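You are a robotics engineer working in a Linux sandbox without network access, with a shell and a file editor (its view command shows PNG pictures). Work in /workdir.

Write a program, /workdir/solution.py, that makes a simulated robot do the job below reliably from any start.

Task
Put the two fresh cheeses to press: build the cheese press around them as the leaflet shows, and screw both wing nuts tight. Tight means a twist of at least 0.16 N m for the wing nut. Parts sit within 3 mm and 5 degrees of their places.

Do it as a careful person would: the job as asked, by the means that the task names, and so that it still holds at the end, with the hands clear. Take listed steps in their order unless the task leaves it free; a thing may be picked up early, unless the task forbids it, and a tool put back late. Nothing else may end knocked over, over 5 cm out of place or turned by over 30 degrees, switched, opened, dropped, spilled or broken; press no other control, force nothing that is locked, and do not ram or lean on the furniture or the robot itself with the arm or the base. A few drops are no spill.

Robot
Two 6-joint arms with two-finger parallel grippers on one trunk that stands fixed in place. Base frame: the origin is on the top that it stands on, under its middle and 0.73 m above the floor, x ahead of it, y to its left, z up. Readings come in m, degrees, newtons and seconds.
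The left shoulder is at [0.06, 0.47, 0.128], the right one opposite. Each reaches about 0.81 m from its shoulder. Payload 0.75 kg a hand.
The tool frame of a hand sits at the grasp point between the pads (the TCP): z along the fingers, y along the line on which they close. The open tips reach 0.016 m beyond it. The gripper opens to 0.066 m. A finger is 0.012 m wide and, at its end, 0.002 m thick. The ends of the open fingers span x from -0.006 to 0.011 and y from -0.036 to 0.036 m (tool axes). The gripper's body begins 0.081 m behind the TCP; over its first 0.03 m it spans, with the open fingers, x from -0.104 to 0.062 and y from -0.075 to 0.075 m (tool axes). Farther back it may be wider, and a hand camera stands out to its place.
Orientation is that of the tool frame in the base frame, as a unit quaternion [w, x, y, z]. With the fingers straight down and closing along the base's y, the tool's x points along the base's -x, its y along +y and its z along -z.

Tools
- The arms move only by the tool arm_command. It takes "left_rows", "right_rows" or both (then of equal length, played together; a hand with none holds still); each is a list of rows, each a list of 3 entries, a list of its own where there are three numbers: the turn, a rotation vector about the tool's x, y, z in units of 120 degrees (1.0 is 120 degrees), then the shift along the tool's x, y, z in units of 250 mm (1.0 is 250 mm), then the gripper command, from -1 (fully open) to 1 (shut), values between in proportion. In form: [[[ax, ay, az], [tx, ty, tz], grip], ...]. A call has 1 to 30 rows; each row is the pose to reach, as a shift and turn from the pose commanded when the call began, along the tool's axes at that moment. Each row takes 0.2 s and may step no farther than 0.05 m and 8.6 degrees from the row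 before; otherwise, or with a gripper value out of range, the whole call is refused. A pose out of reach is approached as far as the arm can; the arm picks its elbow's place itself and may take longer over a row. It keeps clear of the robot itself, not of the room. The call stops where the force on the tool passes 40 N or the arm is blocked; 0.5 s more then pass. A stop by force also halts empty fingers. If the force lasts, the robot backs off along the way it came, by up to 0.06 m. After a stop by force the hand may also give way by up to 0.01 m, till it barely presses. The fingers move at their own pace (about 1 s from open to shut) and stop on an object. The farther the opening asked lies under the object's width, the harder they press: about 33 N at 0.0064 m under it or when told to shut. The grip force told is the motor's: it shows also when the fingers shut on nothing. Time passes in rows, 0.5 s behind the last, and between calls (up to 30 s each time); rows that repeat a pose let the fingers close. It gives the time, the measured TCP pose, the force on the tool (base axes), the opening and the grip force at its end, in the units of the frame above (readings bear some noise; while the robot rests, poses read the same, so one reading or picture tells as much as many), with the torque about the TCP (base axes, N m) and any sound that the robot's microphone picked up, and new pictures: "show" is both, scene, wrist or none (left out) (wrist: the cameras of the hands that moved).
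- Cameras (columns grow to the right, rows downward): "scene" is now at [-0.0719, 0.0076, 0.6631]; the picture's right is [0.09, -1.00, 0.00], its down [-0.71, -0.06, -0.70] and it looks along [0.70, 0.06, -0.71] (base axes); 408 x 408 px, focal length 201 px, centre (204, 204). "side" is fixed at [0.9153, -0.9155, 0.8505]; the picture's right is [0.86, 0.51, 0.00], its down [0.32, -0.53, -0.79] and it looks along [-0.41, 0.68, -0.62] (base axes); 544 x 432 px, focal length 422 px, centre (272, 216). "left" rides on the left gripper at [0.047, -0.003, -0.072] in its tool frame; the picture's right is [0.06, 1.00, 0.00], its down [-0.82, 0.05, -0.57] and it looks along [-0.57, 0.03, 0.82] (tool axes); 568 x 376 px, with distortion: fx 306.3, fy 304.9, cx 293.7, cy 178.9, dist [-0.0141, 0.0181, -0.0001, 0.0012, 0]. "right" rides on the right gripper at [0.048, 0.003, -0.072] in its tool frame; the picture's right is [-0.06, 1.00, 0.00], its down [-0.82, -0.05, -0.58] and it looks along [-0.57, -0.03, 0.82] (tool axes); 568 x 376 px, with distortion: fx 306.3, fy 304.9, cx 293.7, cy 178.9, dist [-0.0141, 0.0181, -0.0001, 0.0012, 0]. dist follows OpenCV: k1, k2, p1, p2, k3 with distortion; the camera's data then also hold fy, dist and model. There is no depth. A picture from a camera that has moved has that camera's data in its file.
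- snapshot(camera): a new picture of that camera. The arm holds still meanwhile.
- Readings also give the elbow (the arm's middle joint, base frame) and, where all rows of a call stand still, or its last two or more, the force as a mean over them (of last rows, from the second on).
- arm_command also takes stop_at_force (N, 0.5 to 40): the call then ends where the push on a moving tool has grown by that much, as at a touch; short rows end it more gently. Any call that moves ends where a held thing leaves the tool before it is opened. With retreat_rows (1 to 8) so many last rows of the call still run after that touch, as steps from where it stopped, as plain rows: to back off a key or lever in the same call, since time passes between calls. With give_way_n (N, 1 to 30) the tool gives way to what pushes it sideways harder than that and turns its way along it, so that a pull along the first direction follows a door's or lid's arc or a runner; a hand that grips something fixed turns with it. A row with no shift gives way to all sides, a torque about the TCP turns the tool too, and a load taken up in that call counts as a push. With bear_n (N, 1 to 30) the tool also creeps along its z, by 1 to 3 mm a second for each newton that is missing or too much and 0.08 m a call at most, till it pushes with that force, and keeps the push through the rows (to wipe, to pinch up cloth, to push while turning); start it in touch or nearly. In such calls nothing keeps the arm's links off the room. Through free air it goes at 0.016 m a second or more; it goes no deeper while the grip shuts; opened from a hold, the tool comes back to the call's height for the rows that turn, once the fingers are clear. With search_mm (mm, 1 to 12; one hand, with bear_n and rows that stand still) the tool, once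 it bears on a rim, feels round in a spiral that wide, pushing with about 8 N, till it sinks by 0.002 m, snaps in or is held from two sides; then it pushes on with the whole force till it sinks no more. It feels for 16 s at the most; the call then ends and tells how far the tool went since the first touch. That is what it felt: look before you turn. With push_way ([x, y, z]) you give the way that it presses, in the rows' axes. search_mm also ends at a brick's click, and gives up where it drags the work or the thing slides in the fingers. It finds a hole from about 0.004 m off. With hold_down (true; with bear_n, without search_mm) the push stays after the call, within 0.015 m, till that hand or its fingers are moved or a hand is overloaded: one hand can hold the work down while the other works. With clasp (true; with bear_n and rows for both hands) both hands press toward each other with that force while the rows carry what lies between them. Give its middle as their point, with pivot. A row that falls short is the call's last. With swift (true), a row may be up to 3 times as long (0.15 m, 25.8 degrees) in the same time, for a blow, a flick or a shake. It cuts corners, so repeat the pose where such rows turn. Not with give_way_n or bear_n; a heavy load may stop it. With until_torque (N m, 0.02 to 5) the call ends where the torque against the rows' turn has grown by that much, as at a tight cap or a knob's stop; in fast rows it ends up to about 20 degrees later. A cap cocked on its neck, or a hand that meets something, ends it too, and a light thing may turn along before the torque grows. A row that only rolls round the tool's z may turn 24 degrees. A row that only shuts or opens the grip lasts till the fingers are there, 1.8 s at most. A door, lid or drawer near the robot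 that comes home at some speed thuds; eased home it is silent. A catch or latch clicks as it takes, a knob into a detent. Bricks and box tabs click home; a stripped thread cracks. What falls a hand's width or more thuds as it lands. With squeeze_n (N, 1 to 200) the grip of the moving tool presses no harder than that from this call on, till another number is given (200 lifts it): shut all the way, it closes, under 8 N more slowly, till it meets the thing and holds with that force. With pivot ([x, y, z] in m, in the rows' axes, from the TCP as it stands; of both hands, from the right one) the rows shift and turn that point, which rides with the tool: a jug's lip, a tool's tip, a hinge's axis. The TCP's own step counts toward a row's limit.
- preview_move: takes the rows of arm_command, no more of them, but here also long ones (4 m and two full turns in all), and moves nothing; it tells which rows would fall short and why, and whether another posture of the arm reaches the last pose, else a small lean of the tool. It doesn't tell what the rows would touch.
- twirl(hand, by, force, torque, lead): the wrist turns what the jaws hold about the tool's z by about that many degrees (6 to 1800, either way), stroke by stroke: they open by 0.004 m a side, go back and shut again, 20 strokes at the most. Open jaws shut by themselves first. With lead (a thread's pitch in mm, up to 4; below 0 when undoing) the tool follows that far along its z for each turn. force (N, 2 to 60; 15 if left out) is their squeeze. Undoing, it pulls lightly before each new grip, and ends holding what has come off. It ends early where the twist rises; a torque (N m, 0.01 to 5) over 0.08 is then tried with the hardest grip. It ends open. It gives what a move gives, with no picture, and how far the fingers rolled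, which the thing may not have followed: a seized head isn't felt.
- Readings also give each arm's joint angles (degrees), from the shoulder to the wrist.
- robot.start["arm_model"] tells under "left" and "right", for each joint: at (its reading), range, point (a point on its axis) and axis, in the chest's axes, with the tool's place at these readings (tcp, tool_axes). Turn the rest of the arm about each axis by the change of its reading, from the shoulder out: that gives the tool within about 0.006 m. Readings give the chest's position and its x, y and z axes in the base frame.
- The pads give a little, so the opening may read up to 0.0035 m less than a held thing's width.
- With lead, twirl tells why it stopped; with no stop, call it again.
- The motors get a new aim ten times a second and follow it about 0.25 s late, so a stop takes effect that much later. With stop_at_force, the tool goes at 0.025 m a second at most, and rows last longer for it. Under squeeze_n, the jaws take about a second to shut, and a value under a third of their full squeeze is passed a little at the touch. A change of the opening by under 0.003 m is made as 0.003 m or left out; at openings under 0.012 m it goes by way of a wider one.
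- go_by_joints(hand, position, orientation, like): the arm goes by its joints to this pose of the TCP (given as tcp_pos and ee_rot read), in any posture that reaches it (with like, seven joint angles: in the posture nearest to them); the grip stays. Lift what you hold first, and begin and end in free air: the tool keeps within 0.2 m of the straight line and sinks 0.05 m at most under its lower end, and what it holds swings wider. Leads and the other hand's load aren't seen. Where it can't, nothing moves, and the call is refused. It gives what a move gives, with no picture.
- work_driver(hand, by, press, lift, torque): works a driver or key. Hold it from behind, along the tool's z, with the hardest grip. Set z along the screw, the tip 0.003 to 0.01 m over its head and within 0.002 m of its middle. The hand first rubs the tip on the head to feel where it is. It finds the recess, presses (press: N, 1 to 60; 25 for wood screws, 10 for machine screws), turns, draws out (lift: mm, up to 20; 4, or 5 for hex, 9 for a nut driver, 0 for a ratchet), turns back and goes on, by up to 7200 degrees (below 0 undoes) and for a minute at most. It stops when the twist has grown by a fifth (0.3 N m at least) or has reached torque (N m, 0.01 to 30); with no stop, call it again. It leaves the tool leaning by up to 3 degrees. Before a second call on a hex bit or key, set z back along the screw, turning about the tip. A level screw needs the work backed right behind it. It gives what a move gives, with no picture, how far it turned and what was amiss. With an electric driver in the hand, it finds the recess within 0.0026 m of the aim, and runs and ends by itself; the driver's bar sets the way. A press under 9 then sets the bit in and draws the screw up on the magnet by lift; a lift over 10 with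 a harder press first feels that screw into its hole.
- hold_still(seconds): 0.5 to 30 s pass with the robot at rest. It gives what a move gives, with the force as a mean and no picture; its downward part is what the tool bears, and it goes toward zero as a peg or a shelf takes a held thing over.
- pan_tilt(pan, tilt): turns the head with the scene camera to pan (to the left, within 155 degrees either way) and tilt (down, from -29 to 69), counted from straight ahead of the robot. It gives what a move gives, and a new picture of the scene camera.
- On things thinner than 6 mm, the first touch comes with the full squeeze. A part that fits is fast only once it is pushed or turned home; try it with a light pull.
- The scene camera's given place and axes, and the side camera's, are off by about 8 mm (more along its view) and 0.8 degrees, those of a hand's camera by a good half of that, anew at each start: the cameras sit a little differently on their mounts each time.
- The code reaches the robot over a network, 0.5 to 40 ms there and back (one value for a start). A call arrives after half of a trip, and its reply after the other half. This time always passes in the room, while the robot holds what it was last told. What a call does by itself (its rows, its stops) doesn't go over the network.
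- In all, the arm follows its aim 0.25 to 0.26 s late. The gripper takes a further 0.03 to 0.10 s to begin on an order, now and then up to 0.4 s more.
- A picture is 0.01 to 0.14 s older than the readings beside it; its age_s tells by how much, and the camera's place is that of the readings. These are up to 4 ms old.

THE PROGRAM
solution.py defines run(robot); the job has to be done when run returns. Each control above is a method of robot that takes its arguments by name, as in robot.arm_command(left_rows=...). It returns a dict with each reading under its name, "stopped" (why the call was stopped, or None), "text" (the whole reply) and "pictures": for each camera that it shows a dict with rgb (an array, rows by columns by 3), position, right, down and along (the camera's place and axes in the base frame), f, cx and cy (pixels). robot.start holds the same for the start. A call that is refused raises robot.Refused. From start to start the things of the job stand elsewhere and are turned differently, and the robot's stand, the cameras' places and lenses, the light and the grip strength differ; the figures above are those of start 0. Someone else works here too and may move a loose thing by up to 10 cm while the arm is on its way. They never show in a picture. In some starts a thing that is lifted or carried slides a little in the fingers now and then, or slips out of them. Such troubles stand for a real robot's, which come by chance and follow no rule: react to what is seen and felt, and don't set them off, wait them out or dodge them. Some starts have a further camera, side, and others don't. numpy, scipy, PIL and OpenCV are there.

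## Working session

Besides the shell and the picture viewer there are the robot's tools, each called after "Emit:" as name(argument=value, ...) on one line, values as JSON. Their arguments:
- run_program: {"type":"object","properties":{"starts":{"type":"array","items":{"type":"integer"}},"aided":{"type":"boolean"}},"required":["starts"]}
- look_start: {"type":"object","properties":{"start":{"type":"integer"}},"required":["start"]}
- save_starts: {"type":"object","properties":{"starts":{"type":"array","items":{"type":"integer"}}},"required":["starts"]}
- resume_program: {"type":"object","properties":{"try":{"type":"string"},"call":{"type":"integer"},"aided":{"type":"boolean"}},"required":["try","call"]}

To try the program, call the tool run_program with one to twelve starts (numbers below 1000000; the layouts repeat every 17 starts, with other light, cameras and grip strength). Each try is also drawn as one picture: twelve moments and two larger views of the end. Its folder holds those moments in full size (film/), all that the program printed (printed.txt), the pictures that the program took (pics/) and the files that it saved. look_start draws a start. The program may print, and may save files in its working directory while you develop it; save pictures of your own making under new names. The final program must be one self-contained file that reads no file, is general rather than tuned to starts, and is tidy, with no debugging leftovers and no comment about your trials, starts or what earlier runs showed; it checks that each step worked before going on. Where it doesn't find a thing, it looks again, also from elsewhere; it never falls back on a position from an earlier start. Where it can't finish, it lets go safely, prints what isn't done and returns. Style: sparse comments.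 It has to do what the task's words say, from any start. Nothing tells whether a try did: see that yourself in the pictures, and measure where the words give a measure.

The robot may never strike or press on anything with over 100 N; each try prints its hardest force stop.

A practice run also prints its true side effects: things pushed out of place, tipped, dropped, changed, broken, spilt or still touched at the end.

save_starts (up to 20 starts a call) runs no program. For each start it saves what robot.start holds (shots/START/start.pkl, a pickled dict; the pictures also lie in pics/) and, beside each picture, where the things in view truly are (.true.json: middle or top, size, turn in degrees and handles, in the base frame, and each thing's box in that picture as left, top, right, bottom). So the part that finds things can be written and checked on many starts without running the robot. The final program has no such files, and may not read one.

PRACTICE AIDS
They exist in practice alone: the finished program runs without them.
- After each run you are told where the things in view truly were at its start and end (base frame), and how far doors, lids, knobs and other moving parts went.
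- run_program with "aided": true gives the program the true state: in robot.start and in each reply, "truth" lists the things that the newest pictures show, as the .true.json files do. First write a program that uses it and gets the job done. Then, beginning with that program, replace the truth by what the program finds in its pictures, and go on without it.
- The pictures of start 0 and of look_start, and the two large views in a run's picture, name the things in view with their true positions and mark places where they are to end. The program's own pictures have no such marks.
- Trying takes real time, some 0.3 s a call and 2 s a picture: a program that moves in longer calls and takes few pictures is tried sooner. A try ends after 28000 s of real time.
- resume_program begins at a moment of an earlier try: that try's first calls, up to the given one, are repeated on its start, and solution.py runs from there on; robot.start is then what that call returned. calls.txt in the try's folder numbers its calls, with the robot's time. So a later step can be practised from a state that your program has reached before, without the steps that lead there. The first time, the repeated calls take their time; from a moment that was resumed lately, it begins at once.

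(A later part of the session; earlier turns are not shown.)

```bash
cd /workdir/dev; wc -l src/*.py; cat src/a_geom.py src/b_shapes.py src/c_kinds.py src/d_arm.py
```

```text
  117 src/a_geom.py
  118 src/b_shapes.py
   86 src/c_kinds.py
  187 src/d_arm.py
  229 src/e_view.py
   84 src/f_belief.py
  162 src/g_motion.py
  112 src/h_look.py
  161 src/h_seek.py
  296 src/i_handle.py
  139 src/j_press.py
 1691 total
"""Builds the cheese press around the two cheeses and tightens its wing nuts.

Every part has a small solid model that is fitted to the edges in the hand cameras' pictures.
One Kalman filter holds the poses of the parts together with the errors of both arms and their
cameras, so each picture also calibrates the robot. Lengths are in metres, angles in degrees.
"""
from contextlib import suppress
from itertools import product
from operator import itemgetter

import cv2
import numpy as np
from scipy.linalg import block_diag
from scipy.spatial import ConvexHull
from scipy.spatial.transform import Rotation

MM = 0.001
X, Y, Z = np.eye(3)
first = itemgetter(0)


class Trouble(Exception):
    """A step did not work."""


class Stuck(Exception):
    """The job cannot be finished."""


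class Lost(Trouble):
    def __init__(self, thing):
        super().__init__(f"a {thing.kind.name} is not where it should be")
        self.thing = thing


# ---------------------------------------------------------------- geometry

def unit(v):
    return v / (np.linalg.norm(v, axis=-1, keepdims=True) + 1e-12)


def norm(v):
    return float(np.linalg.norm(v))


def turn(rotation):
    return cv2.Rodrigues(np.radians(np.asarray(rotation, float)))[0]


def rotvec(R):
    return Rotation.from_matrix(R).as_rotvec(degrees=True)


def pose(p=(0, 0, 0), R=np.eye(3)):
    T = np.eye(4)
    T[:3, :3], T[:3, 3] = R, p
    return T


def flat(x, y, z=0.0, yaw=0.0):
    return pose((x, y, z), turn(Z * yaw))


def pointing(p, azimuth, lean):
    """A tool pose whose fingers point down and lean towards the azimuth."""
    return pose(p, turn(Z * azimuth) @ turn(Y * (180 - lean)))


def inv(T):
    return pose(-T[:3, :3].T @ T[:3, 3], T[:3, :3].T)


def apply(T, points):
    return np.asarray(points) @ T[:3, :3].T + T[:3, 3]


def shifted(T, shift):
    return pose(T[:3, 3] + shift, T[:3, :3])


def turned(T, rotation, about):
    R = turn(rotation)
    return pose(about + R @ (T[:3, 3] - about), R @ T[:3, :3])


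def nudged(T, step):
    """T after a step of three shifts (mm) and three turns about its own origin."""
    return pose(T[:3, 3] + step[:3] * MM, turn(step[3:]) @ T[:3, :3])


def step_to(A, B):
    return np.r_[(B[:3, 3] - A[:3, 3]) / MM, rotvec(B[:3, :3] @ A[:3, :3].T)]


def between(A, B):
    """Poses along the straight way from A to B."""
    step = step_to(A, B)
    count = int(np.abs(step).max() / 10) + 1
    return [nudged(A, step * k / count) for k in range(1, count + 1)]


def angle(a, b):
    return float(np.degrees(np.arccos(np.clip(unit(a) @ unit(b), -1, 1))))


def heading(v):
    return float(np.degrees(np.arctan2(v[1], v[0])))


def wrap(a, period=360.0):
    return (a + period / 2) % period - period / 2


def turn_onto(a, b):
    return unit(np.cross(a, b)) * angle(a, b)


# ---------------------------------------------------------------- shapes

def ring(r, z, x=0.0, y=0.0, n=32):
    a = np.arange(n) * 2 * np.pi / n
    r = r * (1 + 1 / np.cos(np.pi / n)) / 2
    return np.c_[x + r * np.cos(a), y + r * np.sin(a), np.full(n, z)] * MM


def lathe(*profile, x=0.0, y=0.0):
    return np.vstack([ring(r, z, x, y) for r, z in profile])


def drum(r, z0, z1, x=0.0, y=0.0):
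    return lathe((r, z0), (r, z1), x=x, y=y)


def slab(length, width, z0, z1, corner=0.0):
    dx, dy = length / 2 - corner, width / 2 - corner
    return np.vstack([ring(corner, z, sx * dx, sy * dy, 20)
                      for z in (z0, z1) for sx in (-1, 1) for sy in (-1, 1)])


def mirrored(points, axis):
    return points * (1 - 2 * axis)


class Hull:
    def __init__(self, points):
        hull = ConvexHull(points)
        self.corners = points[hull.vertices]
        self.planes = np.unique(hull.equations.round(6), axis=0)
        face = np.repeat(np.arange(len(hull.simplices)), 3)
        k = np.tile(np.arange(3), len(hull.simplices))
        other = hull.neighbors[face, k]
        n1, n2 = hull.equations[face, :3], hull.equations[other, :3]
        bend = (n1 * n2).sum(1)
        keep = (face < other) & (bend < 0.9999)
        self.a = points[hull.simplices[face, (k + 1) % 3]][keep]
        self.b = points[hull.simplices[face, (k + 2) % 3]][keep]
        self.n1, self.n2, self.sharp = n1[keep], n2[keep], bend[keep] < 0.5
        self.centre = (points.min(0) + points.max(0)) / 2
        self.radius = np.linalg.norm(points - self.centre, axis=1).max()

    def span(self, eye, rays, grow):
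        """The stretch of each ray (0 at the eye, 1 at its end) that lies inside."""
        height = self.planes[:, :3] @ eye + self.planes[:, 3] - grow
        rate = rays @ self.planes[:, :3].T
        t = -height / np.where(np.abs(rate) < 1e-12, 1e-12, rate)
        return np.where(rate < 0, t, 0).max(1), np.where(rate >= 0, t, 1).min(1).clip(max=1)

    def depth(self, points):
        return (points @ self.planes[:, :3].T + self.planes[:, 3]).max(-1)


class Solid(Hull):
    """A convex body of one material, less its convex hollows."""

    def __init__(self, skin, points, *hollows):
        super().__init__(points)
        self.skin, self.hollows = skin, [Hull(h) for h in hollows]
        self.walls = [h.planes[np.abs(h.planes[:, None] - self.planes).max(2).min(1) > 1e-5]
                      for h in self.hollows]

    def distance(self, points):
        return np.max([self.depth(points)] + [-(points @ w[:, :3].T + w[:, 3]).max(-1)
                                              for w in self.walls], axis=0)

    def entry(self, eye, rays):
        """Where along each ray it first meets the body; 1 if it misses."""
        t0, t1 = self.span(eye, rays, 0)
        for hollow in self.hollows:
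            h0, h1 = hollow.span(eye, rays, 0.01 * MM)
            t0 = np.where((h0 <= t0) & (h1 > t0), h1, t0)
        return np.where(t0 < t1, t0, 1)

    def hides(self, eye, points):
        rays = points - eye
        length, centre = np.linalg.norm(rays, axis=1), self.centre - eye
        hidden = centre @ centre - (rays @ centre / length) ** 2 < self.radius ** 2
        near = rays[hidden]
        if not len(near):
            return hidden
        t0, t1 = self.span(eye, near, -0.15 * MM)
        inside = t1 - t0
        for hollow in self.hollows:
            h0, h1 = hollow.span(eye, near, 0.15 * MM)
            inside -= np.clip(np.minimum(t1, h1) - np.maximum(t0, h0), 0, None)
        hidden[hidden] = inside * length[hidden] > 0.1 * MM
        return hidden

    def frame(self, spacing):
        """Points along the sharp edges."""
        points = np.vstack([np.linspace(a, b, int(norm(b - a) / spacing) + 2)
                            for a, b in zip(self.a[self.sharp], self.b[self.sharp])] + [self.corners])
        return points[np.unique(np.rint(points / spacing), axis=0, return_index=True)[1]]

    def outline(self, eye, spacing):
        """Points on the outline and the sharp edges: place, direction, outward side, is outline."""
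        found = []
        for hull in [self] + self.hollows:
            front1 = ((eye - hull.a) * hull.n1).sum(1) > 0
            front2 = ((eye - hull.a) * hull.n2).sum(1) > 0
            if hull is self:
                rim = front1 != front2
                use, side = rim | (hull.sharp & front1), hull.n1 + hull.n2
            else:
                use = hull.sharp & (self.depth(hull.a) > -1e-5) & (self.depth(hull.b) > -1e-5)
                side = -np.where(np.abs(hull.n1[:, 2:]) < 0.5, hull.n1, hull.n2)
                rim = ((eye - hull.a) * side).sum(1) < 0
            a, along = hull.a[use], (hull.b - hull.a)[use]
            ends = np.r_[0, np.cumsum(np.linalg.norm(along, axis=1))]
            at = np.arange(spacing / 2, ends[-1], spacing)
            i = np.searchsorted(ends, at) - 1
            t = (at - ends[i]) / (ends[i + 1] - ends[i])
            found.append((a[i] + along[i] * t[:, None], unit(along[i]), side[use][i], rim[use][i]))
        return [np.concatenate(column) for column in zip(*found)]


# ---------------------------------------------------------------- the parts (sizes in mm)

class Kind:
    """A sort of part. It looks the same after a turn by `spin` about its z (0: it is round) and,
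    if it flips, upside down. It can rest at the given tilts about its x."""

    def __init__(self, name, spin, *solids, flips=False, tilts=(0,)):
        self.name, self.spin, self.solids, self.flips, self.tilts = name, spin, solids, flips, tilts
        self.skin, self.corners = solids[0].skin, np.vstack([solid.corners for solid in solids])
        self.half = np.abs(self.corners).max(0)
        self.radius = np.linalg.norm(self.corners, axis=1).max()
        frame = np.vstack([solid.frame(max(self.radius / 12, 5 * MM)) for solid in solids])
        self.balls = np.c_[frame, np.zeros(len(frame))]

    def distance(self, points):
        return np.min([solid.distance(points) for solid in self.solids], axis=0)

    def resting(self, place, tilt, yaw):
        R = turn(Z * yaw) @ turn(X * tilt)
        return pose(place - Z * (self.corners @ R[2]).min(), R)


def spun(T, step):
    return [T @ flat(0, 0, yaw=yaw) for yaw in range(0, 360, step)]


def likenesses(kind, T):
    """The poses in which a part looks just as it does at T."""
    if not kind.spin:
        T = T @ flat(0, 0, yaw=heading(T[2, :2]))
    return [S @ pose(R=turn(X * flip)) for S in spun(T, kind.spin or 15)
            for flip in (0, 180)[:1 + kind.flips]]


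def likeness(kind, A, B):
    return any(np.allclose(T, B, atol=0.01) for T in likenesses(kind, A))


def tube(skin, outer, inner, height):
    return Solid(skin, drum(outer, -height / 2, height / 2), drum(inner, -height / 2, height / 2))


def wedge(width, *profile):
    return np.array([(x, y, z) for y in (-width / 2, width / 2) for x, z in profile]) * MM


ROD_X, ROD_TOP, DISC_X = 102, 160.5, 39.5
FULL_OPENING, PAD = 0.066, np.array([3, 0, 16.6]) * MM
WING = np.array([(x, y, z) for y in (-1.95, 1.95) for x, z in (
    (7, -8), (12.5, -7), (20, 2), (20, 6), (18, 9), (15, 10.5), (10.5, 8.5), (7, 0))]) * MM
FINGER = np.array([(-1.8, 0.15, 16.6), (8.2, 0.15, 16.6), (-1.8, 1.5, 16.6), (8.2, 1.5, 16.6),
                   (-18.1, 4.55, -30), (23, 4.55, -30), (-12, 20.8, -30), (18, 20.8, -30)]) * MM
KNUCKLE = np.vstack([FINGER[4:], MM * np.array([(x, y, z) for y, z, xs in (
    (6, -50, (-26, 31)), (23, -42, (-22, 27)), (24, -54, (-24, 31)), (6, -78, (-22, 27)),
    (26, -78, (-22, 27))) for x in xs])])

TRAY = Kind("tray", 180, Solid("dark wood", slab(240, 300, -5, 5, 12)))
BASE = Kind("press base", 180,
            Solid("wood", slab(250, 120, 0, 22), slab(172, 92, 18, 22)),
            *[Solid("steel", drum(r, 22, top, x)) for x in (-ROD_X, ROD_X)
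              for r, top in ((3.9, ROD_TOP), (9, 24))])
PAN = Kind("whey pan", 180,
           Solid("steel", slab(170, 90, -9, 9, 10), slab(164, 84, -7, 9, 7)),
           *[Solid("steel", drum(25, -7, -3, x)) for x in (-DISC_X, DISC_X)])
HOOP = Kind("hoop", 0, tube("blue", 30, 27.2, 48), flips=True, tilts=(0, 90))
CHEESE = Kind("cheese", 0, Solid("cream", lathe((25.4, -15), (25.4, 12.3), (22.7, 15))), tilts=(0, 90))
FOLLOWER = Kind("follower", 0, Solid("wood", drum(26, -18, -9)), Solid("wood", drum(9, -9, 18)),
                tilts=(0, 122, 180))
BAR = Kind("bar", 180, Solid("wood", slab(240, 30, -9, 9, 6),
                             *[drum(4.5, -9, 9, x) for x in (-ROD_X, ROD_X)]), flips=True, tilts=(0, 90))
SPRING = Kind("spring", 0, tube("red", 9.7, 6.2, 30), flips=True, tilts=(0, 90))
COLLAR = Kind("collar", 0, tube("brass", 12, 4.3, 10), flips=True, tilts=(0, 90))
NUT = Kind("wing nut", 180, Solid("steel", drum(8, -10.5, 0), drum(4.25, -10.5, 0)),
           Solid("steel", WING), Solid("steel", mirrored(WING, X)), tilts=(0, 90, 180))
PEGS = Kind("pegs", 360, *[Solid("wood", drum(3.5, 5, 13, x, y))
                           for x in (-92, -40, 12) for y in (-120, -68)])
LEAFLET = Kind("leaflet", 360, Solid("steel", wedge(420, (96.5, 0), (96.5, 3), (-53, 265), (-57, 265), (-96.5, 0))))
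LEAFLET_FACE = Kind("leaflet's face", 360, Solid("steel", wedge(420, (96.5, 3), (-53, 265), (-55, 264), (94.5, 2))))
UNSEEN = Kind("unseen", 360, Solid("", wedge(720, (350, 0), (130, 270), (75, 270), (75, 0))),
              Solid("", slab(900, 1200, 0, 170) + X * 0.635))
JAW = Kind("jaw", 360, Solid("black", FINGER), Solid("black", KNUCKLE))
PALM = Kind("palm", 360, Solid("black", MM * np.array([
    (x, side * y, z) for x, y in ((-104, 45), (-65, 75), (25, 75), (62, 35))
    for side in (-1, 1) for z in (-81, -135)])))


# ---------------------------------------------------------------- arms

SHOULDERS = {"left": np.array([0.06, 0.47, 0.128]), "right": np.array([0.06, -0.47, 0.128])}
JOINT_SIGNS = {"left": np.array([-1, 1, 1, -1, 1, -1]), "right": np.ones(6)}
JOINT_LOW = np.array([-100, -95, 28, -160, 12, -165])
JOINT_HIGH = np.array([100, 66, 160, 160, 121, 165])
UPPER_ARM, FOREARM, HAND = np.array([0.05955, 0, 0.3]), 0.3, 0.1997
JOINT_STEP = np.array([0.04, 0.06, 0.08, 0.1, 0.1, 0.15])
# Errors of an arm: its stand (6), its joints after the first (5) and its camera's mount (6).
ARM_DOUBT = np.r_[5, 5, 3, 0.4, 0.4, 0.7, 0.5, 0.5, 2, 2, 2, 5, 3, 8, 0.5, 0.5, 0.5]
ARM_DRIFT = np.r_[[0.2] * 3, [0.01] * 3, [0.02] * 2, [0.06] * 3, [0] * 6]


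def balls(radius, xs, ys, zs):
    return np.array([(x, y, z, radius) for x, y, z in product(xs, ys, zs)]) * MM


FINGER_BALLS = np.vstack([balls(r, (3 - x, 3, 3 + x), [y], [z]) for r, x, y, z in (
    (1, 4.5, 1, 15.6), (1.8, 5.5, 2.4, 10), (3, 6.5, 4.2, 3), (4.6, 8.5, 6.6, -7), (6.6, 10.5, 9.8, -19),
    (9, 14, 14, -35), (12, 17, 16, -54))])
PALM_BALLS = np.vstack([np.c_[PALM.solids[0].frame(0.03), np.zeros(len(PALM.solids[0].frame(0.03)))],
                        balls(27, (-70, -20, 30), (-25, 25), [-108]), balls(36, [0], [0], (-135, -165))])


def moved_balls(T, these):
    return np.c_[apply(T, these[:, :3]), these[:, 3]]


def jaw_poses(tool, opening):
    return [tool @ pose(Y * s * opening / 2, np.diag([1, s, 1])) for s in (-1, 1)]


def links(q):
    """Elbow, wrist and tool pose as seen from the shoulder."""
    R = turn(Z * q[0]) @ turn(Y * q[1])
    elbow = R @ UPPER_ARM
    R = R @ turn(Y * (q[2] - 90))
    wrist = elbow + FOREARM * R[:, 0]
    R = R @ turn(X * q[3]) @ turn(Y * q[4]) @ turn(X * q[5]) @ turn(Y * 90)
    return elbow, wrist, pose(wrist + HAND * R[:, 2], R)


def joints(T):
    """The elbow-up posture for a tool pose seen from the shoulder, or None."""
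    wrist = T[:3, 3] - HAND * T[:3, 2]
    a, b, c = norm(UPPER_ARM), FOREARM, norm(wrist)
    if c >= a + b:
        return None
    kink, lift, inner = np.degrees([np.arctan2(UPPER_ARM[0], UPPER_ARM[2]),
                                    np.arccos((a * a + c * c - b * b) / (2 * a * c)),
                                    np.arccos((a * a + b * b - c * c) / (2 * a * b))])
    q = [heading(wrist), angle(wrist, Z) - lift - kink, 180 - inner + kink]
    W = (turn(Z * q[0]) @ turn(Y * (q[1] + q[2] - 90))).T @ T[:3, :3] @ turn(Y * -90)
    return np.r_[q, np.degrees([np.arctan2(W[1, 0], -W[2, 0]), np.arccos(np.clip(W[0, 0], -1, 1)),
                                np.arctan2(W[0, 1], W[0, 2])])]


def sag(q):
    upper, fore = np.sin(np.radians([q[1] + 11, q[1] + q[2]]))
    return np.array([0, 1.1 * upper + 0.45 * fore, 0.55 * fore, 0, 0, 0])


class Lens:
    """The data of a camera."""

    def __init__(self, picture):
        axes = np.c_[picture["right"], picture["down"], picture["along"]]
        self.pose = pose(picture["position"], Rotation.from_matrix(axes).as_matrix())
        self.focal = np.array([picture["f"], picture.get("fy", picture["f"])])
        self.centre = np.array([picture["cx"], picture["cy"]]) - 0.5
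        self.warp = picture.get("dist", np.zeros(5))
        self.size = np.array(picture["rgb"].shape[1::-1])

    def project(self, points):
        """Pixels of points that are given in the camera's frame."""
        xy = points[..., :2] / np.maximum(points[..., 2:], MM)
        r2 = np.minimum((xy * xy).sum(-1, keepdims=True), 2)
        k1, k2, p1, p2, _ = self.warp
        xy = (xy * (1 + k1 * r2 + k2 * r2 * r2) + 2 * xy.prod(-1, keepdims=True) * [p1, p2]
              + (r2 + 2 * xy * xy) * [p2, p1])
        return xy * self.focal + self.centre


class Arm:
    """One arm: its calibration, and commands that make up for sag and joint friction."""

    def __init__(self, side, start):
        self.side, self.shoulder = side, SHOULDERS[side]
        self.errors = np.zeros(len(ARM_DOUBT))
        self.read(start)
        self.lens = Lens(start["pictures"][side])
        self.mount = inv(self.pose()) @ self.lens.pose
        self.aim, self.way, self.opening = self.q, np.zeros(6), FULL_OPENING
        self.grip = None
        self.table_colour = np.float32([150, 175, 145])
        # Per joint: what sag() misses, and half the width of the friction's dead band.
        self.lag = np.c_[[0, 0.12, 0, 0, 0.15, 0], [0.26, 0.67, 0.45, 0.17, 0.17, 0.28]]
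        self.lag_cov = np.tile(np.diag([0.1, 0.07]) ** 2, (6, 1, 1))

    def read(self, reply):
        """Takes the posture that best agrees with both the joint and the tool readings."""
        q = JOINT_SIGNS[self.side] * np.delete(reply[self.side + "_joint angles"], 2)
        R = Rotation.from_quat(np.roll(reply[self.side + "_ee_rot"], -1)).as_matrix()
        T = links(q)[2]
        noise = np.repeat([0.12, 0.06], 3)
        J = np.array([step_to(T, links(q + dq)[2]) / noise for dq in np.eye(6) * 0.05]).T
        miss = step_to(T, pose(reply[self.side + "_tcp_pos"] - self.shoulder, R)) / noise
        self.q = q + 0.05 * np.linalg.solve(J.T @ J + np.eye(6), J.T @ miss)
        self.width = reply[self.side + "_grip_width"]

    def nudge(self, step):
        self.errors = self.errors + step

    def chain(self):
        return [self]

    def stand(self):
        return nudged(pose(self.shoulder), self.errors[:6])

    def pose(self, q=None):
        return self.stand() @ links((self.q if q is None else q) + np.r_[0, self.errors[6:11]])[2]

    def camera(self, q=None):
        return self.pose(q) @ nudged(self.mount, self.errors[11:])

    def solve(self, T):
        q = joints(inv(self.stand()) @ T)
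        if q is None or (q < JOINT_LOW).any() or (q > JOINT_HIGH).any():
            return None
        return q - np.r_[0, self.errors[6:11]]

    def reach(self, T):
        """The posture for a tool pose, with the tool leant outwards if it has to be."""
        axis = unit(np.cross(T[:3, 3] - self.shoulder, Z))
        for lean in np.arange(0, 8, 0.25) ** 2:
            q = self.solve(turned(T, axis * lean, T[:3, 3]))
            if q is not None:
                return q
        raise Trouble("a place is out of reach")

    def facing(self, point, azimuth, pitch, distance):
        """The tool pose whose camera looks at a point; a pitch of 0 is straight down."""
        T = pointing(point, azimuth, pitch - angle(self.mount[:3, 2], Z))
        return shifted(T, point - apply(T @ self.mount, Z * distance))

    def jaws(self, q):
        return [(JAW, T) for T in jaw_poses(self.pose(q), self.width - 1.5 * MM)]

    def limb(self, q):
        """Balls that cover the arm and the hand without its fingers."""
        elbow, wrist, tool = links(q + np.r_[0, self.errors[6:11]])
        centres = np.vstack([np.linspace(wrist, elbow, 8), np.outer([0.85, 0.7], elbow)])
        these = np.c_[centres, np.array([42, 40, 45, 55, 58, 58, 58, 62, 70, 70]) * MM]
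        return moved_balls(self.stand(), np.vstack([moved_balls(tool, PALM_BALLS), these]))

    def aims(self, path, rest):
        """The commands that lead the joints through the postures of a path.

        A joint that has to move is aimed past its dead band; one at rest is aimed at its middle.
        """
        aims, last, self.way = [], self.q, np.zeros(6)
        for q in path:
            moves = np.abs(q - last) > JOINT_STEP
            self.way = np.where(moves, np.sign(q - last), self.way)
            last = np.where(moves, q, last)
            middle = q - sag(q) - self.lag[:, 0]
            aims.append(middle + self.way * self.lag[:, 1])
        return aims + aims[-1:] + [middle] * rest

    def rows(self, aims):
        origin, self.aim = inv(links(self.aim)[2]), aims[-1]
        grip = float(np.clip(1 - 2 * self.opening / FULL_OPENING, -1, 1))
        return [[(rotvec(T[:3, :3]) / 120).tolist(), (T[:3, 3] / 0.25).tolist(), grip]
                for T in (origin @ links(aim)[2] for aim in aims)]

    def learn_lag(self, before, goal):
        """Learns from where a move through free air has left the joints."""
        travel = min(norm(self.q - before), 30)
        self.lag_cov = self.lag_cov + np.diag([5e-5 + 1e-4 * travel, 1e-5 * travel])
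        for j in np.flatnonzero(self.way):
            h = np.array([1, -self.way[j]])
            spread = self.lag_cov[j] @ h
            gain = spread / (h @ spread + 0.13 ** 2)
            self.lag[j] += gain * np.clip(self.q[j] - goal[j], -0.4, 0.4)
            self.lag_cov[j] -= np.outer(gain, spread)
```

```bash
cd /workdir/dev; cat src/i_handle.py src/j_press.py
```

```text
# ---------------------------------------------------------------- handling

class Grip:
    """How a part is held: the middle of the contact, its width, how far the tips reach past it and
    how much wider the jaws open (all mm), the squeeze (N) and how the tool may point at it."""

    def __init__(self, point, width, depth, play, squeeze, azimuth=0, leans=range(-130, 131, 10)):
        self.point, self.width = np.array(point) * MM, width * MM
        self.contact = PAD - Z * depth * MM
        self.opening = min((width + play) * MM, FULL_OPENING)
        self.squeeze, self.azimuth, self.leans = squeeze, azimuth, leans

    def fits(self, width):
        return max(self.width - 4.5 * MM, self.width / 2) < width < self.width + 3 * MM

    def tool(self, lean):
        return pointing(self.point, self.azimuth, lean) @ pose(-self.contact)


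GRIPS = {
    PAN: [Grip((0, y, 3), 3, 4, 18, 200, leans=range(-40, 41, 10)) for y in (-43.5, 43.5)],
    HOOP: [Grip((0, 0, 12), 60, 5, 6, 12)],
    CHEESE: [Grip((0, 0, 6), 50.8, 3, 15, 4)],
    FOLLOWER: [Grip((0, 0, 9), 18, 5, 14, 20)],
    BAR: [Grip((0, 0, 1), 30, 4, 20, 40, leans=range(-40, 41, 10))],
    SPRING: [Grip((0, 0, 3), 19.4, 4, 16, 12)],
    COLLAR: [Grip((0, 0, 1.5), 24, 2, 16, 25)],
    NUT: [Grip((0, 0, 5), 40, 4, 14, 25, 90)],
}


def backed(tool, distance):
    return tool @ pose(-Z * distance)


def sliding(tool):
    """How a held part may shift between the pads."""
    R = block_diag(tool[:3, :3], tool[:3, :3])
    return R @ np.diag(np.square([3, 0.4, 4, 1.5, 8, 2])) @ R.T


class Handler(Finder):
    """Picks parts up and puts them down."""

    def cheapest(self, arm, tools, opening, target, rise, fine=False):
        """The cost and the index of the least awkward of some tool poses. The tool must be free to
        leave each of them both backwards and upwards; for fine work its camera should look down."""
        options, best = [], (np.inf, None)
        for index, tool in enumerate(tools):
            lean = angle(tool[:3, 2], -Z)
            way = [arm.solve(T) for T in (tool, shifted(tool, Z * rise)) if lean < 95]
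            if way and all(q is not None for q in way):
                pitch = angle(tool[:3, :3] @ arm.mount[:3, 2], -Z)
                options.append((max(map(strain, way)) + (lean / 50) ** 2
                                + fine * (max(pitch - 45, 0) / 15) ** 2, index, way))
        for cost, index, way in sorted(options, key=first):
            if cost + 0.5 < best[0]:
                try:
                    way += [arm.reach(backed(tools[index], back)) for back in (0.02, 0.045, 0.07)]
                except Trouble:
                    continue
                room = self.room(arm, way, opening, target).clip(max=0.02) / MM
                if room.min() > 0.3:
                    best = min(best, (cost + (2 / (room + 1)).sum(), index))
        return best

    def holds(self, thing, poses, rise=0.015, fine=False, keys=None):
        """For each arm, grip and lean, the cost and the tool pose that best hold a part in one of
        these poses."""
        found = {}
        for arm, grip, lean in keys or [(arm, grip, lean) for arm in self.arms
                                        for grip in GRIPS[thing.kind] for lean in grip.leans]:
            G = grip.tool(lean)
            tools = [T @ G for T in poses]
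            if thing.kind is NUT:
                tools = [turned(T, turn_onto(T[:3, 1], T[:3, 1] * [1, 1, 0]), apply(T, grip.contact))
                         for T in tools]
            cost, index = self.cheapest(arm, tools, grip.opening, thing, rise, fine)
            if cost < np.inf:
                found[arm, grip, lean] = cost, tools[index]
        return found

    def approach(self, arm, thing, grip, G):
        """Brings the open jaws around a part; G is the tool's pose in the part's frame."""
        arm.grip, planned = grip, thing.pose()
        self.set_jaws([arm], grip.opening)
        reply = self.travel(arm, arm.reach(backed(planned @ G, 0.07)), show="wrist")
        for back in (0.03, 0):
            merit = self.track([self.view(arm, reply)], thing, doubt(5, 1, 2, 6))
            note("   approach %.2f" % merit, step_to(planned, thing.pose()))
            if merit < LEAST:
                raise Lost(thing)
            if norm((thing.pose() - planned)[:3, 3]) > 6 * MM:
                raise Trouble(f"the {thing.kind.name} has moved")
            reply = self.slide(arm, backed(thing.pose() @ G, back), show="wrist" if back else "none")
        if (inv(arm.pose()) @ thing.pose() @ G)[2, 3] > 6 * MM:
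            raise Lost(thing)
        self.settle(arm, thing.pose() @ G, 1.2, 1)

    def pick(self, arm, thing, grip, G):
        self.approach(arm, thing, grip, G)
        self.set_jaws([arm], 0, grip.squeeze)
        note("   width %.1f" % (arm.width / MM))
        if not grip.fits(arm.width):
            raise Lost(thing)
        local = inv(arm.pose()) @ thing.pose()
        contact = apply(local @ G, grip.contact)
        local = shifted(turned(local, turn_onto((local @ G)[:3, 1], Y), contact), -Y * contact[1])
        self.put(thing, arm, arm.pose() @ local, np.diag(np.square([1.5, 0.5, 1.5, 3, 3, 3])))
        self.slide(arm, shifted(arm.pose(), Z * 0.015), CREEP, free=False)
        self.check_hold(arm, thing, self.slide(arm, shifted(arm.pose(), Z * 0.03), show="wrist"))
        note("   picked", step_to(local, thing.local))

    def check_hold(self, arm, thing, reply):
        if not arm.grip.fits(arm.width):
            raise Lost(thing)
        view = self.view(arm, reply)
        self.belief.loosen(thing, doubt(0.5, 0.5, 1, 1))
        merit = self.track([view], thing, sliding(arm.pose()))
        note("   hold %.2f" % merit)
        return view

    def release(self, arm, thing):
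        """Lets go and backs off; gives the views on the way."""
        self.set_jaws([arm], arm.grip.opening)
        self.put(thing, None, thing.pose(), doubt(2, 2, 2, 2))
        return [self.view(arm, self.slide(arm, backed(arm.pose(), back), show="wrist")) for back in (0.03, 0.04)]

    def insert(self, arm, thing, seat):
        """Lowers a held part into its seat while the other arm watches, hopping until it enters."""
        goals, watcher = seat.goals(), self.other(arm)
        index = self.cheapest(arm, [T @ inv(thing.local) for T in goals], arm.grip.opening, thing, seat.rise, True)[1]
        if index is None:
            raise Trouble(f"the {thing.kind.name} cannot be put in as it is held")
        variant = inv(seat.pose()) @ shifted(goals[index], -Z * seat.drop)

        def tool(height):
            return shifted(seat.pose() @ variant, Z * height) @ inv(thing.local)

        def look():
            for view in [self.view(a) for a in eyes]:
                fits = self.study(view)
                note("      look", view.arm.side, {t.kind.name[-4:]: round(float(f.merit), 2) * (1 if f.taken else -1) for t, f in fits.items() if t is thing or t.chain()[-1].kind is BASE}, step_to(seat.pose() @ variant, thing.pose()) - np.r_[0, 0, seat.entry / MM, 0, 0, 0])

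        own = self.check_hold(arm, thing, self.travel(arm, arm.reach(tool(seat.entry + 0.02)), show="wrist"))
        self.slide(arm, tool(seat.entry + 7 * MM))
        coming = [arm.reach(T) for T in (tool(seat.drop), backed(tool(seat.drop), 0.07))]
        views = self.behold(watcher, thing.points(), but=thing, unlike=[own], coming=coming)
        eyes = [arm] + [view.arm for view in views]
        for view in views + [self.view(arm)]:
            fits = self.study(view)
            note("      look", view.arm.side, {t.kind.name[-4:]: round(float(f.merit), 2) * (1 if f.taken else -1) for t, f in fits.items() if t is thing or t.chain()[-1].kind is BASE}, step_to(seat.pose() @ variant, thing.pose()) - np.r_[0, 0, seat.entry / MM, 0, 0, 0])
        inside = max(seat.entry - 3 * MM, min(seat.entry / 2, 1.6 * MM))
        for attempt in range(12):
            self.settle(arm, tool(seat.entry + 3.5 * MM), seat.play / 2, 2)
            note("   hover", step_to(seat.pose() @ variant, thing.pose()) - np.r_[0, 0, seat.entry / MM, 0, 0, 0], arm.q.round())
            for push in (0, 2 * MM):
                self.slide(arm, tool(inside - 2 * MM - push), 2, free=False)
                if seat.misfit(thing.pose())[1] < inside - 0.5 * MM:
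                    break
            note("   probe", push, step_to(seat.pose() @ variant, thing.pose()) - np.r_[0, 0, seat.entry / MM, 0, 0, 0])
            self.belief.loosen(thing, doubt(1, 1, 2, 1))
            self.belief.loosen(seat.parent.thing.chain()[-1], doubt(0.7, 0.05, 0.05, 0.4))
            look()
            aside, height = seat.misfit(thing.pose())
            note("   aside %.1f above %.1f" % (aside / MM, (height - inside) / MM))
            if height < inside and aside < (seat.play + 1.2) * MM:
                break
            self.slide(arm, tool(seat.entry + 6 * MM))
        else:
            raise Trouble(f"the {thing.kind.name} does not go in")
        if inside - seat.drop > 3 * MM:
            self.slide(arm, tool(seat.drop), CREEP, free=False)
            note("   down ", step_to(seat.pose() @ variant, thing.pose()))
        views = self.release(arm, thing)
        self.confirm(thing, seat, variant, views + [self.view(a) for a in eyes[1:]])

    def confirm(self, thing, seat, variant, views):
        """Takes a part as seated unless the views show it better somewhere else."""
        self.put(thing, None, seat.pose() @ variant, doubt(2, 2, 2, 2))
        self.belief.loosen(seat.parent.thing.chain()[-1], doubt(0.7, 0.05, 0.05, 0.4))
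        for view in views:
            self.study(view, skip=thing)
        T, scenery = seat.pose() @ variant, self.scenery(thing)
        snug = doubt(seat.play * 0.7, 0.15, 0.15, 5 if thing.kind is NUT else 0.4)
        home = Fit(views, thing.kind, T, snug, scenery)
        astray = Fit(views, thing.kind, shifted(T, Z * seat.entry / 2), doubt(2, seat.entry / MM / 2 + 1, 4, 2), scenery)
        best = astray if astray.merit > home.merit + 0.05 else home
        aside, height = seat.misfit(best.pose)
        note("   confirm %.2f %.2f aside %.1f height %.1f" % (home.merit, astray.merit, aside / MM, height / MM), step_to(T, home.pose), step_to(T, astray.pose))
        if best.merit < LEAST * 0.8:
            raise Lost(thing)
        if aside > (seat.play + 1.2) * MM or height > 1.8 * MM:
            self.put(thing, None, best.pose, doubt(1, 1, 1, 1))
            raise Trouble(f"the {thing.kind.name} is not in its seat")
        self.put(thing, seat.parent.thing, T, snug)
        for view in views:
            self.belief.observe(view, thing, scenery, LEAST)
        seat.thing = thing

    def spots(self, thing):
        """A few bare places on the table, near each arm and between them."""
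        grid = np.array(list(product(np.arange(0.26, 0.62, 0.02), np.arange(-0.56, 0.57, 0.02), [0.008])))
        gap = np.min([t.kind.distance(apply(inv(t.pose()), grid)) for t in self.things], axis=0)
        grid, gap = grid[gap > thing.kind.radius + 0.012] * [1, 1, 0], gap[gap > thing.kind.radius + 0.012]
        wishes = [(0.36, -0.56), (0.3, -0.3), (0.55, -0.15), (0.52, 0), (0.55, 0.15), (0.3, 0.3), (0.36, 0.56)]
        return [grid[np.argmin(np.linalg.norm(grid[:, :2] - wish, axis=1) - 2 * gap.clip(max=0.07))]
                for wish in wishes]

    def plan(self, thing, seat):
        """How to pick a part up, and where to set it down first if it cannot go straight to its seat."""
        def link(these, those):
            return min([(these[key][0] + those[key][0], key) for key in these if key in those],
                       key=first, default=(np.inf, None))
        kind = thing.kind
        here = self.holds(thing, likenesses(kind, thing.pose()))
        there = self.holds(thing, seat.goals(), seat.rise, True)
        (best, key), stage = link(here, there), None
        note("   direct", best, key and (key[0].side, key[2]), len(here), len(there))
        if best > 6.5 and here and there:
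            rests = [(0, yaw) for yaw in range(0, kind.spin or 1, 30)]
            if angle(thing.pose()[:3, 2], Z) > 60:
                rests += list(product(kind.tilts[1:2], range(0, 360, 45)))
            for spot, rest in product(self.spots(thing), rests):
                T = kind.resting(spot, *rest)
                fetch = link(here, self.holds(thing, likenesses(kind, T), keys=here))
                if fetch[0] + 5 < best:
                    cost = fetch[0] + link(self.holds(thing, likenesses(kind, T), keys=there), there)[0] + 3
                    if cost < best:
                        best, key, stage = cost, fetch[1], T
            note("   staged", best, key and (key[0].side, key[2]), stage is not None and stage[:3, 3])
        if key is None:
            raise Trouble(f"no hand can get at the {kind.name}")
        return key[0], key[1], inv(thing.pose()) @ here[key][1], stage

    def set_down(self, arm, thing, poses):
        """Puts a held part on the table in the handiest of these poses."""
        goals = [S for T in poses for S in likenesses(thing.kind, T)]
        index = self.cheapest(arm, [T @ inv(thing.local) for T in goals], arm.grip.opening, thing, 0.015)[1]
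        if index is None:
            raise Trouble(f"the {thing.kind.name} cannot be set down as it is held")
        T = goals[index]
        self.check_hold(arm, thing, self.travel(arm, arm.reach(shifted(T, Z * 0.03) @ inv(thing.local)), show="wrist"))
        self.slide(arm, shifted(T, Z * 4 * MM) @ inv(thing.local))
        self.slide(arm, T @ inv(thing.local), 2, free=False)
        views = self.release(arm, thing)
        self.lay(thing, pose(thing.pose()[:3, 3] * [1, 1, 0] + T[:3, 3] * Z, T[:3, :3]))
        merit = self.track(views, thing, doubt(4, 1, 5, 8))
        note("   set down %.2f" % merit, step_to(T, thing.pose()))
        if merit < LEAST:
            raise Lost(thing)

    def install(self, thing, seat):
        """Takes a part to its seat or, if one grip cannot do that, a stage nearer to it."""
        arm, grip, G, stage = self.plan(thing, seat)
        self.park(self.other(arm))
        self.pick(arm, thing, grip, G)
        if stage is None:
            self.insert(arm, thing, seat)
        else:
            self.set_down(arm, thing, [stage])

    def withdraw(self, arm):
        """Takes a hand up into free air."""
        T = arm.pose()
        if T[2, 3] < 0.22:
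            if not self.held(arm):
                self.set_jaws([arm], max(arm.width, arm.grip.opening if arm.grip else 0))
                self.slide(arm, backed(T, 0.03), free=False)
            self.slide(arm, shifted(arm.pose(), Z * min(0.22 - T[2, 3], 0.1)), free=False)
        self.jump(arm, np.maximum(arm.q - [0, 2, 0, 0, 0, 0], JOINT_LOW))

    def recover(self, trouble):
        """Frees both hands after a step that failed, and finds again what was lost."""
        note("   RECOVER", trouble)
        if isinstance(trouble, Lost):
            trouble.thing.lost = True
        for arm in self.arms:
            for thing in self.held(arm):
                if not arm.grip.fits(arm.width):
                    self.put(thing, None, thing.pose(), doubt(9, 9, 9, 9))
                    thing.lost = True
            self.withdraw(arm)
        for arm in self.arms:
            for thing in self.held(arm):
                self.park(self.other(arm))
                self.set_down(arm, thing, [thing.kind.resting(spot, tilt, yaw) for spot in self.spots(thing)
                                           for tilt in thing.kind.tilts[:2] for yaw in range(0, 360, 45)])
        for thing in self.things:
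            if thing.lost:
                self.search(thing.kind, thing.pose()[:3, 3], thing)
                thing.lost = False




# ---------------------------------------------------------------- the press

class Seat:
    """Where a part belongs in the part of its parent seat (x to the left, z up), how high above that it
    enters its guide, how high above it is let go, and its play (all mm)."""

    def __init__(self, kind, parent=None, x=0, z=0, entry=0, drop=0, play=0):
        self.kind, self.parent, self.local, self.thing = kind, parent, flat(x * MM, 0, z * MM), None
        self.entry, self.drop, self.rise, self.play = entry * MM, drop * MM, (entry - drop + 5) * MM, play

    def frame(self):
        T = self.thing.pose()
        return flat(*T[:3, 3], 90 + wrap(heading(T[:3, 0]) - 90, 180) * bool(self.kind.spin))

    def pose(self):
        return self.parent.frame() @ self.local

    def misfit(self, T):
        """How far a part at T is beside this seat, and how far the highest bit of its foot is above it."""
        goal = self.pose()
        aside = norm((T - goal)[:2, 3])
        if self.kind.radius > 0.05:
            aside += abs(np.radians(wrap(heading(T[:3, 0]) - heading(goal[:3, 0]), 180))) * self.kind.half[0] / 2
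        foot = self.kind.half[:2] if self.kind is not NUT else np.full(2, 4 * MM)
        return aside, (T - goal)[2, 3] + norm(T[2, :2] * foot)

    def goals(self):
        T = shifted(self.pose(), Z * self.drop)
        return spun(T, 15) if self.kind is NUT else likenesses(self.kind, T)


def leaflet():
    """The seats in the order in which they are to be filled."""
    base = Seat(BASE)
    pan = Seat(PAN, base, 0, 27, 4, 0, 1)
    hoops = [Seat(HOOP, pan, x, 17, 4, 0, 1.6) for x in (-DISC_X, DISC_X)]
    return [base, pan, *hoops,
            *[Seat(CHEESE, hoop, 0, -5, 44, 31, 1.4) for hoop in hoops],
            *[Seat(FOLLOWER, hoop, 0, 28, 14, 0, 1.2) for hoop in hoops],
            Seat(BAR, base, 0, 99, 70.5, 0, 0.7),
            *[Seat(kind, base, x, z, entry, 0, play) for kind, z, entry, play in (
                (SPRING, 123, 52.5, 1.6), (COLLAR, 143, 22.5, 0.8), (NUT, 169, 2.5, 0.8)) for x in (ROD_X, -ROD_X)]]


ROD_GRIPS = [Grip((x, 0, 132), 7.8, 14, 32, 25) for x in (-ROD_X, ROD_X)]


class Builder(Handler):
    def __init__(self, controls):
        super().__init__(controls)
        self.seats = leaflet()

    def base_places(self, base):
        """Places for the base from which each arm can work on one rod from above, the best first."""
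        around = np.vstack([t.points() for t in self.things if t is not base])
        around, options = around[around[:, 2] < 0.04], []
        for x, y, yaw in product(np.arange(0.33, 0.48, 0.01), np.arange(-0.1, 0.11, 0.01), range(60, 121, 5)):
            T = flat(x, y, 0, yaw)
            far = max(norm((apply(T, X * side * ROD_X * MM) - arm.shoulder)[:2])
                      for side, arm in zip((1, -1), self.arms))
            gap = (np.abs(apply(inv(T), around)[:, :2]) - BASE.half[:2]).max(1).min()
            if far < 0.546 and gap > 0.008:
                cost = (0.02 / gap) ** 2 + (y / 0.06) ** 2 + ((yaw - 90) / 25) ** 2 + 0.02 / (0.555 - far)
                options.append((cost, min(likenesses(BASE, T), key=lambda S: angle(S[:3, 0], base.pose()[:3, 0]))))
        return [T for _, T in sorted(options, key=first)]

    def rod_hold(self, arm, base, way):
        """The best grip on the rod that ends nearer to this arm."""
        grip = min(ROD_GRIPS, key=lambda g: norm(apply(way[-1], g.point) - arm.shoulder))
        shifts = [apply(T, grip.point) - apply(way[0], grip.point) for T in way]
        options = []
        for azimuth, lean in product(range(0, 360, 15), range(0, 80, 10)):
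            tool = pointing(apply(way[0], grip.point), azimuth, lean) @ pose(-grip.contact)
            path = [arm.solve(shifted(tool, shift)) for shift in shifts]
            if all(q is not None for q in path):
                cost = max(map(strain, path))
                for base.local, shift in ((way[-1], shifts[-1]), (way[0], shifts[0])):
                    cost += self.cheapest(arm, [shifted(tool, shift)], grip.opening, base, 0)[0]
                options.append((cost, tool))
        cost, tool = min(options, key=first, default=(np.inf, None))
        if cost == np.inf:
            raise Trouble("a rod of the base is out of reach")
        note("   rod", arm.side, cost, angle(tool[:3, 2], -Z))
        return grip, inv(way[0]) @ tool

    def carry(self, base, goal, lift):
        def way():
            T = base.pose()
            return [T] + between(T, shifted(T, Z * lift)) + between(shifted(T, Z * lift), shifted(goal, Z * lift))
        plans = {arm: self.rod_hold(arm, base, way() + [goal]) for arm in self.arms}
        for arm, (grip, G) in plans.items():
            self.approach(arm, base, grip, G)
        self.set_jaws(self.arms, 0, ROD_GRIPS[0].squeeze)
        note("   widths", [arm.width for arm in self.arms])
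        for poses, pace in ((way() + [shifted(goal, Z * 0.012)], SLOW), ([shifted(goal, -Z * 0.002)], CREEP)):
            self.follow({arm: [arm.reach(pose(apply(T, grip.point), (base.pose() @ G)[:3, :3]) @ pose(-grip.contact))
                               for T in poses] for arm, (grip, G) in plans.items()}, pace, free=False)
        rods = [apply(arm.pose(), grip.contact) for arm, (grip, _) in plans.items()]
        note("   rods", [(p - apply(goal, grip.point)) / MM for p, (grip, G) in zip(rods, plans.values())])
        self.set_jaws(self.arms, ROD_GRIPS[0].opening)
        self.put(base, None, goal, doubt(4, 0.2, 0.1, 2))
        for arm in self.arms:
            self.study(self.view(arm, self.slide(arm, backed(arm.pose(), 0.07), show="wrist")))
        note("   base", step_to(goal, base.pose()))

    def advance(self, seat):
        loose = [t for t in self.all_of(seat.kind) if t.parent is None]
        if not loose:
            self.search(seat.kind, np.array([0.5, 0, 0]))
        elif seat.kind is BASE:
            self.carry(loose[0], self.base_places(loose[0])[0], 0.04)
            seat.thing = loose[0]
        else:
            self.install(min(loose, key=lambda t: norm(t.pose()[:3, 3] - seat.pose()[:3, 3])), seat)

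    def persist(self, step, done, what):
        """Repeats a step until it is done, clearing up after each mishap."""
        trouble = None
        for _ in range(10):
            try:
                if trouble:
                    self.recover(trouble)
                trouble = None
                step()
            except Trouble as mishap:
                trouble = mishap
            if done() and not trouble:
                return
        raise Stuck(f"could not {what} ({trouble})")

    def fill(self, seat):
        self.persist(lambda: self.advance(seat), lambda: seat.thing, f"put a {seat.kind.name} in its place")

    def build(self):
        for seat in self.seats:
            if seat.thing is None:
                self.fill(seat)
```

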